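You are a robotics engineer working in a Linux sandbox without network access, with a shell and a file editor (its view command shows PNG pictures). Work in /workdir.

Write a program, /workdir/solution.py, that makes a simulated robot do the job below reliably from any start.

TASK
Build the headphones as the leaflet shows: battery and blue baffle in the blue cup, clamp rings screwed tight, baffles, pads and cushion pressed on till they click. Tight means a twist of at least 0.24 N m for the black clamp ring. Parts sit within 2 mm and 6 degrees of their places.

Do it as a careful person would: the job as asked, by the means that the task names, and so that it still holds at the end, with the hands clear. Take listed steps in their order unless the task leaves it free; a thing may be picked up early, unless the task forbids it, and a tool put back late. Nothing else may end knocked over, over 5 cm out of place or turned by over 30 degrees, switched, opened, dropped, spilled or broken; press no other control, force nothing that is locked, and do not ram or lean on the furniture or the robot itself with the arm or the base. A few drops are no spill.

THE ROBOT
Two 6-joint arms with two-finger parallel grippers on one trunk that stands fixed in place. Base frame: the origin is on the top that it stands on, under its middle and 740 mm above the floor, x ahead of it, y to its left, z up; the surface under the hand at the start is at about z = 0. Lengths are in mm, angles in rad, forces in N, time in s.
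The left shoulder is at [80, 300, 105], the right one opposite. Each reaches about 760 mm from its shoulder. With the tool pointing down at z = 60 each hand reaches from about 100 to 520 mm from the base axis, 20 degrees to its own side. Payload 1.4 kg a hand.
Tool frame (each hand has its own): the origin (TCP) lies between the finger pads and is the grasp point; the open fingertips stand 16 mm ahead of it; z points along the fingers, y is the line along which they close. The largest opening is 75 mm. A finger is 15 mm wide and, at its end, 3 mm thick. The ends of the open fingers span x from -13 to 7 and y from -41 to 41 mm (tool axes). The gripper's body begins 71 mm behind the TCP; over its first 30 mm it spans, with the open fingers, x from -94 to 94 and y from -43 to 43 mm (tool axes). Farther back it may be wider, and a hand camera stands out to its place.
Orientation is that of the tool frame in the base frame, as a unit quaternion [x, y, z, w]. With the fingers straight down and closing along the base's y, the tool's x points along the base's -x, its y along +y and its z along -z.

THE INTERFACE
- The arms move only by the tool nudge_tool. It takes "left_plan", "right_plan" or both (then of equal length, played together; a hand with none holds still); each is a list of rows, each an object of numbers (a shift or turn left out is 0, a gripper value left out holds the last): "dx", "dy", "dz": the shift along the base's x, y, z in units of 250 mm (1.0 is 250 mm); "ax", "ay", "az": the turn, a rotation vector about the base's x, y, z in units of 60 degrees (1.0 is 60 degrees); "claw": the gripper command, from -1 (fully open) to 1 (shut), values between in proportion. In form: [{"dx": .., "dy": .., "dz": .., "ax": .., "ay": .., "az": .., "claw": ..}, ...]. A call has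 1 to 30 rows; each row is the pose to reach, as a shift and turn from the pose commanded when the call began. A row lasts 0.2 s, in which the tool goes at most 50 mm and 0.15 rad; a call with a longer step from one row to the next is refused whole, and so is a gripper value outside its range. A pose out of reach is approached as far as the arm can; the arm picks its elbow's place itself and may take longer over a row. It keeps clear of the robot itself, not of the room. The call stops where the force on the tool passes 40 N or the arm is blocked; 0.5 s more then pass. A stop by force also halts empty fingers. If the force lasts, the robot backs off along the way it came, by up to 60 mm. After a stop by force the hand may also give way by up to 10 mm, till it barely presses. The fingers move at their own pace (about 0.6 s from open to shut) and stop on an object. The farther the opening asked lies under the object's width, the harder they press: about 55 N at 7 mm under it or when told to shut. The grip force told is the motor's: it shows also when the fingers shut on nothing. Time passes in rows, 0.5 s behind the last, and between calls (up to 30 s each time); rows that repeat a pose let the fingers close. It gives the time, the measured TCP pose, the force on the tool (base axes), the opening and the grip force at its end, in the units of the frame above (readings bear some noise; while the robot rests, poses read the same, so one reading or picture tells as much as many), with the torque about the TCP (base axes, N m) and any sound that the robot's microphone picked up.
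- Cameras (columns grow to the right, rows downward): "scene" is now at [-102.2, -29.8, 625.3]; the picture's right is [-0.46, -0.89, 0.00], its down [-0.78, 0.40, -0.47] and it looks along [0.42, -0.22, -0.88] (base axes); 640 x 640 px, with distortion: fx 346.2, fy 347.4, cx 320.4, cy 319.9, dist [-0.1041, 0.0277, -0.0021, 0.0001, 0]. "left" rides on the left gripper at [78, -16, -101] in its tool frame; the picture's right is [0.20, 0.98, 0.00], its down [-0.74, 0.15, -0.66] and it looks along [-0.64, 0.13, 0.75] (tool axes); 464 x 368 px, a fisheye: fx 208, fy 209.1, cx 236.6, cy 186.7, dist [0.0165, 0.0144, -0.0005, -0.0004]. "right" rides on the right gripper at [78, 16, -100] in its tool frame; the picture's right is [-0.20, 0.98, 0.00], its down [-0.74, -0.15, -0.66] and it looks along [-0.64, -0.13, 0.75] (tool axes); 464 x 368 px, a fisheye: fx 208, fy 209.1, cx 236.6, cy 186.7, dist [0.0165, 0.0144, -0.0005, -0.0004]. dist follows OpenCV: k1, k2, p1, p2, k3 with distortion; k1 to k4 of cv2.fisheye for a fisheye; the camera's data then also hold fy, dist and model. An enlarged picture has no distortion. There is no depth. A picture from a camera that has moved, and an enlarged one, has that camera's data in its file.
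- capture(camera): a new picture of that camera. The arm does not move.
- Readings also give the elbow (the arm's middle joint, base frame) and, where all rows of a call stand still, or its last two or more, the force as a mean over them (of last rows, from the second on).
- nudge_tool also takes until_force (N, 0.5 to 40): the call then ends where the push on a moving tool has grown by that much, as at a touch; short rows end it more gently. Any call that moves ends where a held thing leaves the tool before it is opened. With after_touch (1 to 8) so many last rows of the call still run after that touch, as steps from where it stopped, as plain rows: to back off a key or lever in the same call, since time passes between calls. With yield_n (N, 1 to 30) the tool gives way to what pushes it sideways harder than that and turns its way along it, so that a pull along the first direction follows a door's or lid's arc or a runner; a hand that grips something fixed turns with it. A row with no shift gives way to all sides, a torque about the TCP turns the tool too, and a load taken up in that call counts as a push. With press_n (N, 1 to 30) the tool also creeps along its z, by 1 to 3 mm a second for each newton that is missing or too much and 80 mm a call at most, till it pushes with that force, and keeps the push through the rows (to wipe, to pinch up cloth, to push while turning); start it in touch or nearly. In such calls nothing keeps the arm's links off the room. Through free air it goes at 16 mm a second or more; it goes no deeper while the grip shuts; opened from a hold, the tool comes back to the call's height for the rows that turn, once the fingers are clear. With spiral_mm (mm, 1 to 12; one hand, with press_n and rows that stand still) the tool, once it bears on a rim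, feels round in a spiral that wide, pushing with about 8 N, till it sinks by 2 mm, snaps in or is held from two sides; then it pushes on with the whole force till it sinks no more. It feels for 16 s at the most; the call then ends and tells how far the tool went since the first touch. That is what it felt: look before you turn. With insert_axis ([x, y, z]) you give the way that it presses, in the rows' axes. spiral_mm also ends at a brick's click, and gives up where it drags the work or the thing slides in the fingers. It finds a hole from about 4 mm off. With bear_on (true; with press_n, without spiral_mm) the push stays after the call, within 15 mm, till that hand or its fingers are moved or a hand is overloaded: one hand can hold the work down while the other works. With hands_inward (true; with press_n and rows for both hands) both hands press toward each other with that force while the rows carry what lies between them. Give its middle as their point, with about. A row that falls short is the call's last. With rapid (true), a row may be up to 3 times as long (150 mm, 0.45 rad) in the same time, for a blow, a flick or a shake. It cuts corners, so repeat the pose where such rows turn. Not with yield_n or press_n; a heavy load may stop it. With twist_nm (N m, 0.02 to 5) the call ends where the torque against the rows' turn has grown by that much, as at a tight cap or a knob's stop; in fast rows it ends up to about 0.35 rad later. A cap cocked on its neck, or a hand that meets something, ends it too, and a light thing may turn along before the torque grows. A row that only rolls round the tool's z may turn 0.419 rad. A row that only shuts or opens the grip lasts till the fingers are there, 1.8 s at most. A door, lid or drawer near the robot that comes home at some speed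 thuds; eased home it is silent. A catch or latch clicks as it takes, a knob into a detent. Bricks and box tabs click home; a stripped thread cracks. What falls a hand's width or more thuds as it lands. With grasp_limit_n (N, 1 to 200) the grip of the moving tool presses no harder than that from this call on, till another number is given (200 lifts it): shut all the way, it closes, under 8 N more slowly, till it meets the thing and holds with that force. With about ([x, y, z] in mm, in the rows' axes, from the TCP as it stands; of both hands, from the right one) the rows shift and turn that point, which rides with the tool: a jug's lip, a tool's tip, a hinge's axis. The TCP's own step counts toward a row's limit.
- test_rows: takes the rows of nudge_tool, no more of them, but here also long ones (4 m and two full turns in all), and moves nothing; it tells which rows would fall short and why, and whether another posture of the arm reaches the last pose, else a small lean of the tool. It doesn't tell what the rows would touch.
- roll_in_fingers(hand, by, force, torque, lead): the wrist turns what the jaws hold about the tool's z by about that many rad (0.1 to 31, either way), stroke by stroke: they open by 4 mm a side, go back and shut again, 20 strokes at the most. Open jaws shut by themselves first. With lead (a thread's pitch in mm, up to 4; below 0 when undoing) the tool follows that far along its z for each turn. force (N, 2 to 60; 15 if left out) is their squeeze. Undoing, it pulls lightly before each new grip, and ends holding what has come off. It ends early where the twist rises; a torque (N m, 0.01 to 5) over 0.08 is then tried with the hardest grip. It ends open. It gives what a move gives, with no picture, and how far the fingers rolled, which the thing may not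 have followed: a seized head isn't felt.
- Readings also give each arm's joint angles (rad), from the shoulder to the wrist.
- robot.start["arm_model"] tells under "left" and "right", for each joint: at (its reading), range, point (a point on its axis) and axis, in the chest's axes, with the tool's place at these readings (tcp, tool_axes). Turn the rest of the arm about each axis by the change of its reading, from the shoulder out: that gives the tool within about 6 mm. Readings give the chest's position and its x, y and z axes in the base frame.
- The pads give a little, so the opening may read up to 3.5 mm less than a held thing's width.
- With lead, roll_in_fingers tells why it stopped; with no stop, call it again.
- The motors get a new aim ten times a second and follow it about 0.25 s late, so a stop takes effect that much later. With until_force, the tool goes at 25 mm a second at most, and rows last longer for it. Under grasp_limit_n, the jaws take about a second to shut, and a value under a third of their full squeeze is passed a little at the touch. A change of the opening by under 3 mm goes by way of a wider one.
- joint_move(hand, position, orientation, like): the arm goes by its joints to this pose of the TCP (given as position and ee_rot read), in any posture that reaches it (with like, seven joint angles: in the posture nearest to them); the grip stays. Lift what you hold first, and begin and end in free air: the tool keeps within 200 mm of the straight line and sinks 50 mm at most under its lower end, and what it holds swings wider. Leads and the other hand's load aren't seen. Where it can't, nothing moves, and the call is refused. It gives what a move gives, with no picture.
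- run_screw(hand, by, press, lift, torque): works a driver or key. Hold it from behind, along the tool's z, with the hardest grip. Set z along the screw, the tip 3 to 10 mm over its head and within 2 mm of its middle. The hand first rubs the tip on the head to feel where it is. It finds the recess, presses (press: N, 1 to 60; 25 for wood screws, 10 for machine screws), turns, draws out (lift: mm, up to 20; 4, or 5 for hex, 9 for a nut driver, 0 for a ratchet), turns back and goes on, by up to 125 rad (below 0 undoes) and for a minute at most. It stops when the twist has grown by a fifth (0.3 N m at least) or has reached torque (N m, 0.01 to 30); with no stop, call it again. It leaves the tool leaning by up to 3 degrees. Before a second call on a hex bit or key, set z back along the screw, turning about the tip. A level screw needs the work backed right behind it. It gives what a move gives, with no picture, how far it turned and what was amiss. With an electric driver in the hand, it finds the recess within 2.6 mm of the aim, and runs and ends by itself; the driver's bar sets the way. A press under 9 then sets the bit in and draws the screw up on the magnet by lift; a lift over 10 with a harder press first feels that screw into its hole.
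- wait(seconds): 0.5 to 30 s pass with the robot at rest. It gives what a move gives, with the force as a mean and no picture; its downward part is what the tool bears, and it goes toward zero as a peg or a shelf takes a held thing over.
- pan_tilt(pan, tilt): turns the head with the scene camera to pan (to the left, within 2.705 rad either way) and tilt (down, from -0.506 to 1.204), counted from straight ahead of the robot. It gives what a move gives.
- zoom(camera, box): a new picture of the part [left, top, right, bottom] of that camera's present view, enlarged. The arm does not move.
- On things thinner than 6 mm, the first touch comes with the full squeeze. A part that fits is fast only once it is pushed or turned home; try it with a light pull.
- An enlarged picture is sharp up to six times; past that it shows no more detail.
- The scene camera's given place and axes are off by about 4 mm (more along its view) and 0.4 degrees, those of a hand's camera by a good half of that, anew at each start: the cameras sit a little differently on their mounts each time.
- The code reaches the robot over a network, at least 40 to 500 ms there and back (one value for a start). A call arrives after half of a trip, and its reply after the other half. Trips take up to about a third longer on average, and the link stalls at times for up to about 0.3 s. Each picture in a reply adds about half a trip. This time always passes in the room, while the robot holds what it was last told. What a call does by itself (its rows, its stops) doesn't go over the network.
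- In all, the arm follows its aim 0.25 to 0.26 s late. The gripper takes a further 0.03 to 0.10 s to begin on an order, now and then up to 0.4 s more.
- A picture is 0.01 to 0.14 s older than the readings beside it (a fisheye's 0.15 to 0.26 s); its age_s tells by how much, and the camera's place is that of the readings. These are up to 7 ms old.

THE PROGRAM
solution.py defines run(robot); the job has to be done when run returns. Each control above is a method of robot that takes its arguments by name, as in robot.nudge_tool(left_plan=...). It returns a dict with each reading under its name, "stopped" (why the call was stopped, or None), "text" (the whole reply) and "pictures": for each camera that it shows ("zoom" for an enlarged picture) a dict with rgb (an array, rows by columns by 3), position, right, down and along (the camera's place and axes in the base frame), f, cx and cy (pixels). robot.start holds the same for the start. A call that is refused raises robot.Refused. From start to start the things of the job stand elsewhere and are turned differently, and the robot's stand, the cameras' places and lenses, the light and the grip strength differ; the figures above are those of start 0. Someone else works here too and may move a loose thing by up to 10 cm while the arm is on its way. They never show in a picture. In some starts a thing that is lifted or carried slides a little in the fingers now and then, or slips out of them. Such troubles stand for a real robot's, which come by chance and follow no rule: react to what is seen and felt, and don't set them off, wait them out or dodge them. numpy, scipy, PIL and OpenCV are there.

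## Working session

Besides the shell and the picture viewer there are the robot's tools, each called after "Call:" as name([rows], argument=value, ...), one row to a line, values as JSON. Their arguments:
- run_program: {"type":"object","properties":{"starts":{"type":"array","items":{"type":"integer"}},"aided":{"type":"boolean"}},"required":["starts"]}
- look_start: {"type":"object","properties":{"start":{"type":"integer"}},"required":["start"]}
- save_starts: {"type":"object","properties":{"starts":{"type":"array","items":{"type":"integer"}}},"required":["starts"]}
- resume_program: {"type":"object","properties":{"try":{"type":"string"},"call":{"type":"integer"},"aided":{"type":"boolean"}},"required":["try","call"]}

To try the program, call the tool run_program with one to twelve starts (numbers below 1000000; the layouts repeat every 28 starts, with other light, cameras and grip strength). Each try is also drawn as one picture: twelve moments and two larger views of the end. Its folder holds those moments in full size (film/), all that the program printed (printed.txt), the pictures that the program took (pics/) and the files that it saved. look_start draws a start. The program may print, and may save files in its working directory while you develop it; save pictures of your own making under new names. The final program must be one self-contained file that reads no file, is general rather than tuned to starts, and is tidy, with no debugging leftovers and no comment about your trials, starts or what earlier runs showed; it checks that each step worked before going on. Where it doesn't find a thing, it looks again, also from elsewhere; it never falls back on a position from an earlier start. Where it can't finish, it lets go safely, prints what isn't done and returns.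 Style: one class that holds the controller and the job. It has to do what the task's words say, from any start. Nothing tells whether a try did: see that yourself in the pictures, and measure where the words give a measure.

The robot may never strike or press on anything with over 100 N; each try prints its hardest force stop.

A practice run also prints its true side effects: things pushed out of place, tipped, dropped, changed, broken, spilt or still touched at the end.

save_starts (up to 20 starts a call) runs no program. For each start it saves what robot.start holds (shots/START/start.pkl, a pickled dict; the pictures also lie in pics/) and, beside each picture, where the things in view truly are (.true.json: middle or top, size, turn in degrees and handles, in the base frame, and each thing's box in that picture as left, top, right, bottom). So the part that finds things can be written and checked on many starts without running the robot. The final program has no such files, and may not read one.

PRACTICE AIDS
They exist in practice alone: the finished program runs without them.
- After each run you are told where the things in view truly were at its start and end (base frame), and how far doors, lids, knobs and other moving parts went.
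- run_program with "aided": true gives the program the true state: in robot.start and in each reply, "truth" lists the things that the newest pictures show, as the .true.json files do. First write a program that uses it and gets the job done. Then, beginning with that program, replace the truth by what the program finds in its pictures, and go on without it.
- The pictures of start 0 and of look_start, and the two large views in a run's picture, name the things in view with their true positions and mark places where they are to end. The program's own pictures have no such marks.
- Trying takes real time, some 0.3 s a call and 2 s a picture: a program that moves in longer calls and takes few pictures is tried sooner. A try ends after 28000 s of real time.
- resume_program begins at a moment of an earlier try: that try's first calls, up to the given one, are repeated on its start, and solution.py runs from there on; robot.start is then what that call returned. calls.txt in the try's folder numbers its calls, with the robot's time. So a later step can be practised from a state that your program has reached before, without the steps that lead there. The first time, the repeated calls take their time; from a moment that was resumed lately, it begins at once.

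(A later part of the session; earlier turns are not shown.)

```bash
cd /workdir; ls; wc -l src/*.py; ls runs | tail -12; df -h /workdir | tail -1
```

```text
ck
dev
old
pics
runs
shots
solution.py
src
start0
   88 src/10_math.py
   86 src/20_shape.py
  178 src/25_parts.py
  190 src/30_vision.py
   58 src/40_kin.py
  170 src/50_arm.py
  198 src/60_plan.py
  152 src/70_look.py
  121 src/80_find.py
  268 src/90_job.py
 1509 total
026_start48
026_start53
027_start41
027_start46
027_start48
027_start53
028_start36
028_start41
028_start46
028_start47
028_start48
028_start53
/dev/vda        252G  2.3G   79G   3% /
```

```bash
cd /workdir; cat src/10_math.py src/20_shape.py src/25_parts.py
```

```text
"""Builds the headphones of the leaflet with two arms, guided by the head camera and the hand cameras.

Every part is described by a few solids.  Fitting their outlines to a picture gives its pose.  The fixed cups
calibrate the arms, so all motion is planned in true poses.  Lengths are in mm, angles in rad.
"""
from itertools import product
from types import SimpleNamespace as Record

import cv2
import numpy as np
from numpy import pi
from numpy.linalg import inv, norm
from scipy.spatial.transform import Rotation


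# ---------------------------------------------------------------- poses

def pose(shift=(0, 0, 0), turn=(0, 0, 0)):
    """4x4 pose from a shift and a rotation vector."""
    T = np.eye(4)
    T[:3, :3] = cv2.Rodrigues(np.array(turn, float))[0]
    T[:3, 3] = shift
    return T


def axes_pose(origin, axes):
    """4x4 pose from an origin and three nearly orthogonal axes."""
    u, _, v = np.linalg.svd(np.array(axes, float).T)
    T = pose(origin)
    T[:3, :3] = u @ v
    return T


def twist(T):
    """Shift and rotation vector of poses, as six numbers each."""
    sine = (T[..., [2, 0, 1], [1, 2, 0]] - T[..., [1, 2, 0], [2, 0, 1]]) / 2
    cosine = (T[..., 0, 0] + T[..., 1, 1] + T[..., 2, 2] - 1) / 2
    return np.concatenate([T[..., :3, 3], unit(sine) * np.arctan2(norm(sine, axis=-1), cosine)[..., None]], -1)


def change(old, new):
    """Shift and turn, in the base's axes, that take one pose to another."""
    step = twist(new @ inv(old))
    step[..., :3] = new[..., :3, 3] - old[..., :3, 3]
    return step


def moved(T, step):
    """The pose after such a shift and turn."""
    return pose(T[:3, 3] + step[:3], step[3:]) @ pose(-T[:3, 3]) @ T


def yaw(angle):
    return pose(turn=(0, 0, angle))


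def tilt(T):
    """Angle of the z axes of poses from upright."""
    return np.arccos(np.clip(T[..., 2, 2], -1, 1))


def carry(T, points):
    """Points moved by a pose (or by each of several poses)."""
    return points @ np.swapaxes(T[..., :3, :3], -1, -2) + (T[:3, 3] if T.ndim == 2 else T[..., None, :3, 3])


def unit(v):
    return v / (norm(v, axis=-1, keepdims=True) + 1e-12)


def dot(a, b):
    return (a * b).sum(-1)


def wrap(angle):
    return (angle + pi) % (2 * pi) - pi


def grid(low, high):
    """Level points, 4 mm apart, between two corners."""
    return np.mgrid[low[0]:high[0]:4., low[1]:high[1]:4., 0:1].reshape(3, -1).T


def spread(*sigmas):
    """Covariance of independent errors."""
    return np.diag(np.square(np.array(sigmas, float)))


# ---------------------------------------------------------------- shapes

ALL, TOP, OUTER, INNER_TOP, OUTER_TOP = (0, 0, 0), (0, 0, 1), (1, 0, 0), (-1, 0, 1), (1, 0, 1)


def block(x, y, z, tint=(0, 0, 0), edges=ALL, rho=0.):
    """A solid box with its edges rounded by rho.  edges names the faces whose edges show (None: no edge does)."""
    return Record(round=False, at=(0, 0), box=np.array([x, y, z], float), tint=tint, rho=rho, edges=edges)


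def hoop(r, z, tint=(0, 0, 0), edges=ALL, rho=0., span=pi, at=(0, 0)):
    """A solid ring (a disc if r is one number), or an arc of +-span of one, round the upright axis through at."""
    r = r if np.ndim(r) else (-r, r)
    return Record(round=True, at=at, box=np.array([r, (-span, span), z], float), tint=tint, rho=rho, edges=edges)


def edge_samples(solid, edges, pitch):
    """Rows of (point, tangent, the two face normals, rounding) along those edges of a solid."""
    middle, half = solid.box.mean(1), np.diff(solid.box)[:, 0] / 2
    scale = np.array([1, solid.box[0, 1] if solid.round else 1, 1])
    closed = solid.round and half[1] >= pi
    core = np.maximum(half - solid.rho / scale * [1, not closed, 1], 0)
    for along in [1] if closed else range(3):
        a, b = [k for k in range(3) if k != along]
        count = int(np.ceil(2 * core[along] * scale[along] / pitch - .01))
        for sa, sb in (-1, -1), (-1, 1), (1, -1), (1, 1):
            corner = np.zeros(3)
            corner[[a, b]] = sa, sb
            if edges is None or corner @ edges < np.abs(edges).sum():
                continue
            points = np.tile(middle + corner * core, (count, 1))
            points[:, along] += core[along] * ((2 * np.arange(count) + 1) / max(count, 1) - 1)
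            for u, v, z in points:
                if solid.round and u <= 0:
                    continue
                c, s = (np.cos(v), np.sin(v)) if solid.round else (1, 0)
                frame = np.array([[c, s, 0], [-s, c, 0], [0, 0, 1]])
                point = [solid.at[0] + u * c, solid.at[1] + u * s, z] if solid.round else [u, v, z]
                yield np.r_[point, frame[along], sa * frame[a], sb * frame[b], solid.rho]


def bounds(solid):
    """x, y, radius and top of an upright cylinder round a solid."""
    if solid.round:
        return *solid.at, solid.box[0, 1], solid.box[2, 1]
    return *solid.box.mean(1)[:2], norm(np.diff(solid.box)[:2]) / 2, solid.box[2, 1]


def shape(*solids):
    edges = np.array([row for solid in solids for row in edge_samples(solid, solid.edges, 3)]).reshape(-1, 13)
    cylinders = np.array([bounds(solid) for solid in solids])
    return Record(solids=solids, edges=edges, tints=np.array([solid.tint for solid in solids], float),
                  cylinders=cylinders, reach=(norm(cylinders[:, :2], axis=1) + cylinders[:, 2]).max())


def skin(model):
    """Points all over the edges of a shape."""
    rows = np.array([row for solid in model.solids for row in edge_samples(solid, ALL, 5)])
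    return np.unique(np.vstack([rows[:, :3] + rows[:, 12:] * face for face in (rows[:, 6:9], rows[:, 9:12])]), axis=0)


def shifted(model, shift, with_edges=True):
    """The solids of a shape made of hoops, set elsewhere."""
    return [Record(**{**vars(solid), 'at': tuple((solid.at + shift[:2]).tolist()),
                      'box': solid.box + [[0], [0], [shift[2]]], 'edges': solid.edges if with_edges else None})
            for solid in model.solids]


def distances(model, points):
    """Signed distance of the points from each solid of a shape (first axis: the solids)."""
    px, py, z = np.moveaxis(points, -1, 0).astype(np.float32)
    out = []
    for solid in model.solids:
        x, y = px - solid.at[0], py - solid.at[1]
        r = np.sqrt(x * x + y * y)
        (mu, mv, mz), (hu, hv, hz) = solid.box.mean(1).tolist(), (np.diff(solid.box)[:, 0] / 2).tolist()
        gaps = [abs((r if solid.round else x) - mu) - hu, abs(z - mz) - hz]
        if not solid.round:
            gaps.append(abs(y - mv) - hv)
        elif hv < pi:
            gaps.append((abs(np.arctan2(y, x)) - hv) * r)
        gaps = np.array(gaps) + np.float32(solid.rho)
        out.append(np.sqrt((np.maximum(gaps, 0) ** 2).sum(0)) + np.minimum(gaps.max(0), 0) - solid.rho)
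    return np.array(out)


# ---------------------------------------------------------------- the kit, the board and the hand

BROWN, GOLD, GREEN, ORANGE = (1, 0, -1), (.5, .5, -1), (-1, 1, 0), (1, .3, -1.3)
WHITE, BLACK, GREY = (.6, .6, .6), (-.6, -.6, -.6), (0, 0, 0)
TINT = {'blue': (-1, 0, 1), 'red': (1, -.5, -.5)}

# The places where parts go, from the middle of the headphone frame on top of the board.
PLACES = {'blue': pose((-70, 66, 0)), 'red': pose((-70, -66, 0)), 'band': pose((115.2, 0, 0))}
BOARD_TOP = 12
OVER = np.array([0, 0, 25.])                                # the point of a place that a camera is aimed at
ROUND = 24                                                  # the turns of a round part that are tried


def cup_shape(tint):
    return shape(hoop((37, 39.9), (21.6, 22.2), tint, TOP), hoop((37.1, 44), (3, 21.5), BLACK, None),
                 hoop((40, 41.9), (21, 30), BLACK, None), hoop((41.2, 41.9), (21, 31), BLACK, OUTER_TOP),
                 hoop((41.9, 43), (25, 31), WHITE, None), hoop((42, 46.05), (17, 25.6), WHITE, OUTER_TOP),
                 hoop((45, 46.1), (20, 23.6), tint, (1, 0, -1)), hoop(38, (0, 3.1), BLACK, None))


def baffle_shape(tint):
    return shape(hoop((19, 40), (1.3, 3.2), tint, OUTER), hoop((20.45, 23.5), (2, 10.1), tint, TOP),
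                 hoop((17.95, 21), (.1, 8), tint, (-1, 0, 0)))


BARE = {'blue': cup_shape(TINT['blue']), 'red': cup_shape(TINT['red']),
        'band': shape(hoop((78.3, 82.1), (0, 27.8), WHITE, TOP, span=1.2, at=(-80.3, 0)))}
FRAME = shape(*[solid for place in PLACES for solid in shifted(BARE[place], PLACES[place][:3, 3])])
POCKET = shape(*[block((x - .9, x + .9), (-20.3, 20.3), (3, 5.5), edges=None) for x in (-14.4, 14.4)],
               *[block((-15.3, 15.3), (y - .9, y + .9), (3, 5.5), edges=None) for y in (-19.4, 19.4)],
               *[hoop(2, (3, 18), edges=None, at=(x, y)) for x in (-18, 18) for y in (-18, 18)])
GROUND = shape(block((-168, 152), (-400, 400), (-12, 0), edges=None),
               *[hoop(22.5, (-12, 4), edges=None, at=(-50, y)) for y in (-288, 288)])
FIXTURES = shape(*[hoop((46, 62), (0, 22), edges=None, at=(-70, y)) for y in (-66, 66)],
                 *[block((-24, 62), (y - 12, y + 12), (0, 28), edges=None) for y in (-72, 72)],
                 *[hoop(24, (0, 8), edges=None, at=(-130, y)) for y in (-280, 280)],
                 block((127, 134), (-336, -304), (0, 6), edges=None))
ROOM = shape(block((-900, 900), (-900, -600), (-12, 900), edges=None),
             block((-20, 900), (645, 900), (-12, 900), edges=None))
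LEAFLET, LEAFLET_AT = shape(block((0, 99), (-212, 220), (0, 300), edges=None)), pose((173, 0, -12), (0, .47, 0))


def kind(model, colour, girth, seat, entry, grips, symmetry=ROUND, seat_yaw=0., play=1.7, clicks=False, leans=(0,),
         proud=0.):
    """colour: its logarithm against the board's, girth mm from the middle; seat: the height of its place over the
    board; entry: how far above that it meets the rim it has to pass; grips: (pose of the point between the
    fingertips, whose y they close along; width gripped); symmetry: in how many turns it is the same; play: how far
    aside it may sit; leans: the angles about its y at which it lies still; proud: how far it is screwed down."""
    points = skin(model)
    low, high = points.min(0), points.max(0)
    return Record(model=model, colour=np.array(colour), girth=girth, seat=pose((0, 0, seat), (0, 0, seat_yaw)),
                  entry=entry, grips=grips, symmetry=symmetry, clicks=clicks, leans=leans, skin=points,
                  middle=(low + high) / 2, radius=(high - low)[:2].max() / 2, slim=(high - low)[:2].min() / 2,
                  height=high[2], play=play, proud=proud)


def symmetries(kind):
    return np.array([yaw(2 * pi * k / kind.symmetry) for k in range(kind.symmetry)])


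def aligned(kind, T, other):
    """Of the poses in which a part is the same as in T, that nearest to another pose."""
    R, step = inv(T) @ other, 2 * pi / kind.symmetry
    angle = np.arctan2(R[1, 0] - R[0, 1], R[0, 0] + R[1, 1])
    return T @ yaw(angle if kind.symmetry == ROUND else round(angle / step) * step)


def middle(part):
    return carry(part.pose, part.kind.middle)


def across(widths, height):
    """Grips through the middle of a part: along its y, then each a quarter turn on."""
    return [(pose((0, 0, height)) @ yaw(k * pi / 2), width) for k, width in enumerate(widths)]


def along_arc(radius, height, turns, width):
    """Grips at three points of the cushion's arc."""
    return [(pose((-80.3, 0, height)) @ yaw(angle) @ pose((radius, 0, 0)) @ turn, width)
            for angle in (0, -.3, .3) for turn in turns]


ARC = dict(span=.584, at=(-80.3, 0))
KINDS = {
    'battery': kind(shape(block((-18, 18), (-13, 13), (0, 9), rho=1.3),
                          block((-18.02, -12.4), (-13.02, 13.02), (0, 9.02), ORANGE, None, 1.3),
                          block((-17, -12.4), (-12, 12), (8.5, 9.03), ORANGE, OUTER_TOP)),
                    (.58, .57, .56), 6, 3.1, 2.4, across((26, 36, 26, 36), 5), 1, -pi / 2, 1.1),
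    'module': kind(shape(block((-18, 18), (-13.05, 13.05), (0, 2.4), GREEN, rho=1.1),
                         block((-12, 12), (-12, 12), (1.4, 9.2), GOLD, rho=1.1)),
                   (.36, .18, -.57), 7, 3.1, 2.4, across((24, 24), 5.2), 2, -pi / 2, 1.1),
    'felt': kind(shape(hoop(22, (0, 7.8), GOLD, rho=1.1)), (.58, .5, .19), 12, 12.1, 6, across([44], 3)),
    'blue baffle': kind(baffle_shape(TINT['blue']), (-.5, -.11, .34), 26, 22.2, 9, across([47], 4.8), clicks=True),
    'red baffle': kind(baffle_shape(TINT['red']), (.4, -.6, -.72), 26, 22.2, 9, across([47], 4.8), clicks=True),
    'driver': kind(shape(hoop(18.25, (9, 14.3), GOLD, TOP), hoop((18.35, 19.4), (9, 15.45), BLACK, INNER_TOP, .2),
                         hoop((18.27, 20), (6.3, 14), BLACK, None), hoop(15, (0, 9), GOLD, None)),
                   (.27, .01, -.85), 10, 23.6, 3, across([40], 11)),
    'grille': kind(shape(hoop(22.1, (0, 5.3))), (.37, .34, .27), 12, 34.9, 5, across([45], 0)),
    'ring': kind(shape(hoop((24, 26.8), (0, 14.2), edges=(1, 0, -1)), hoop((17.5, 26.2), (14, 15.1), edges=TOP)),
                 (-.9, -.9, -.93), 22, 27.1, 13, across([54], 5), proud=3.4),
    'pad': kind(shape(hoop((29.2, 47.15), (5.8, 29.7), BROWN, rho=7.6), hoop((38, 45.7), (7.7, 16), BROWN, None),
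                      hoop((43.5, 45.8), (0, 7.7), edges=OUTER)),
                (.12, -.28, -.61), 38, 26, 7, [(pose((0, y, 18.5)), 19) for y in (38.2, -38.2)], clicks=True),
    'cushion': kind(shape(hoop((67.3, 77.8), (0, 30.2), BROWN, rho=2.1, **ARC),
                          hoop((83.9, 86.5), (7.8, 31), BROWN, rho=.9, **ARC),
                          hoop((76.8, 85.5), (28, 31), BROWN, TOP, .9, **ARC)),
                    (.01, -.38, -.73), 7, 0, 20, along_arc(76.9, 19, (yaw(pi / 2), yaw(-pi / 2)), 20)
                    + along_arc(72.5, 15.5, [pose(turn=(0, -pi / 2, 0)) @ yaw(k * pi / 2) for k in (1, -1)], 31),
                    1, clicks=True, leans=(0, .73, pi / 2)),
}

CUP = Record(colour=np.full(3, -1.2), girth=27, radius=52)
TABLE = np.array([.45, .42, .33])                           # its colour against the board's

STEPS = [('battery', 'blue'), ('module', 'red'), ('felt', 'red'), ('felt', 'blue'), ('blue baffle', 'blue'),
         ('red baffle', 'red'), ('driver', 'red'), ('driver', 'blue'), ('grille', 'blue'), ('grille', 'red'),
         ('ring', 'red'), ('screw', 'red'), ('ring', 'blue'), ('screw', 'blue'), ('pad', 'blue'), ('pad', 'red'),
         ('cushion', 'band')]
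RUN_TWIST, PROOF_TWIST = .4, .35                            # N m; both well over the 0.24 that is tight

TIP = np.array([.5, 0, 16])                                 # the middle between the fingertips, in tool axes
PITCHES = 0, -.2, .2, -.4, .4, -.6, .6, -.8, .8              # how the tool may lean about the closing line
HOPELESS = 100
TIP_OUTLINE = np.array([(5.9, 6, -1.3), (5.95, 2.9, 15.7), (5.95, 0, 15.7), (-4.85, 0, 15.7), (-16.5, 0, 2.7)])


def claw(opening):
    return float(1 - np.clip(opening, 0, 75) / 37.5)


def grip_pose(grip, pitch):
    """Pose of the tool at a grip, leaning by pitch about the closing line, its lowest corner at the grip's height."""
    return grip @ pose((0, 0, 5.5 * abs(np.sin(pitch))), (0, pi - pitch, 0)) @ pose(-TIP)


def backed_off(T, distance):
    """Tool poses moved up, square to the closing line."""
    T = T.copy()
    T[..., :3, 3] += distance * unit([0, 0, 1] - T[..., :3, 1] * T[..., 2:3, 1])
    return T


def finger_section(h):
    """A finger's range in x, and its thickness, h above its tip."""
    return -5 - .88 * h, 6 + .12 * h, np.maximum(3 + .18 * h, .5 * h - 2.5)


def hand_distance(points, opening):
    """About the distance of points, given in tool axes, from the fingers and the gripper's body."""
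    x, y, h = points[..., 0], abs(points[..., 1]) - opening / 2, TIP[2] - points[..., 2]
    back, front, thickness = finger_section(h)
    fingers = np.max([(back - x) * .75, x - front, -y, y - thickness, -h], 0)
    return np.minimum(fingers, np.maximum(75 - h, x - 15))


def hand_points(opening):
    """Points on the fingers, the gripper's body, the camera and the wrist, in tool axes."""
    points = []
    for h in 0, 3, 7, 12, 18, 26, 36, 50:
        back, front, thickness = finger_section(h)
        points += [(x, side * (opening / 2 + y), TIP[2] - h) for x in np.linspace(back, front, 3 + h // 8)
                   for y in (0, thickness) for side in (1, -1)]
    points += [(x, y, z) for x in (-94, -40, 15) for y in (-70, 0, 70) for z in (-60, -100)]
    points += [(x, y, z) for x in (62, 94) for y in (-32, 32) for z in (-82, -120)]
    points += [(-44 + x, y, z) for x, y in ((42, 0), (-42, 0), (0, 42), (0, -42)) for z in (-150, -200, -260)]
    return np.array(points, float)


def tip_outline(opening):
    """Outline rows of both fingertips, in tool axes."""
    rows = []
    for side in 1, -1:
        corners = (TIP_OUTLINE + [0, opening / 2, 0]) * [1, side, 1]
        for a, b, count in zip(corners[:-1], corners[1:], (14, 3, 8, 12)):
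            rows += [np.r_[p, unit(a - b) * side, unit(np.array(BLACK))] for p in np.linspace(a, b, count + 2)[1:-1]]
    return np.array(rows)
```

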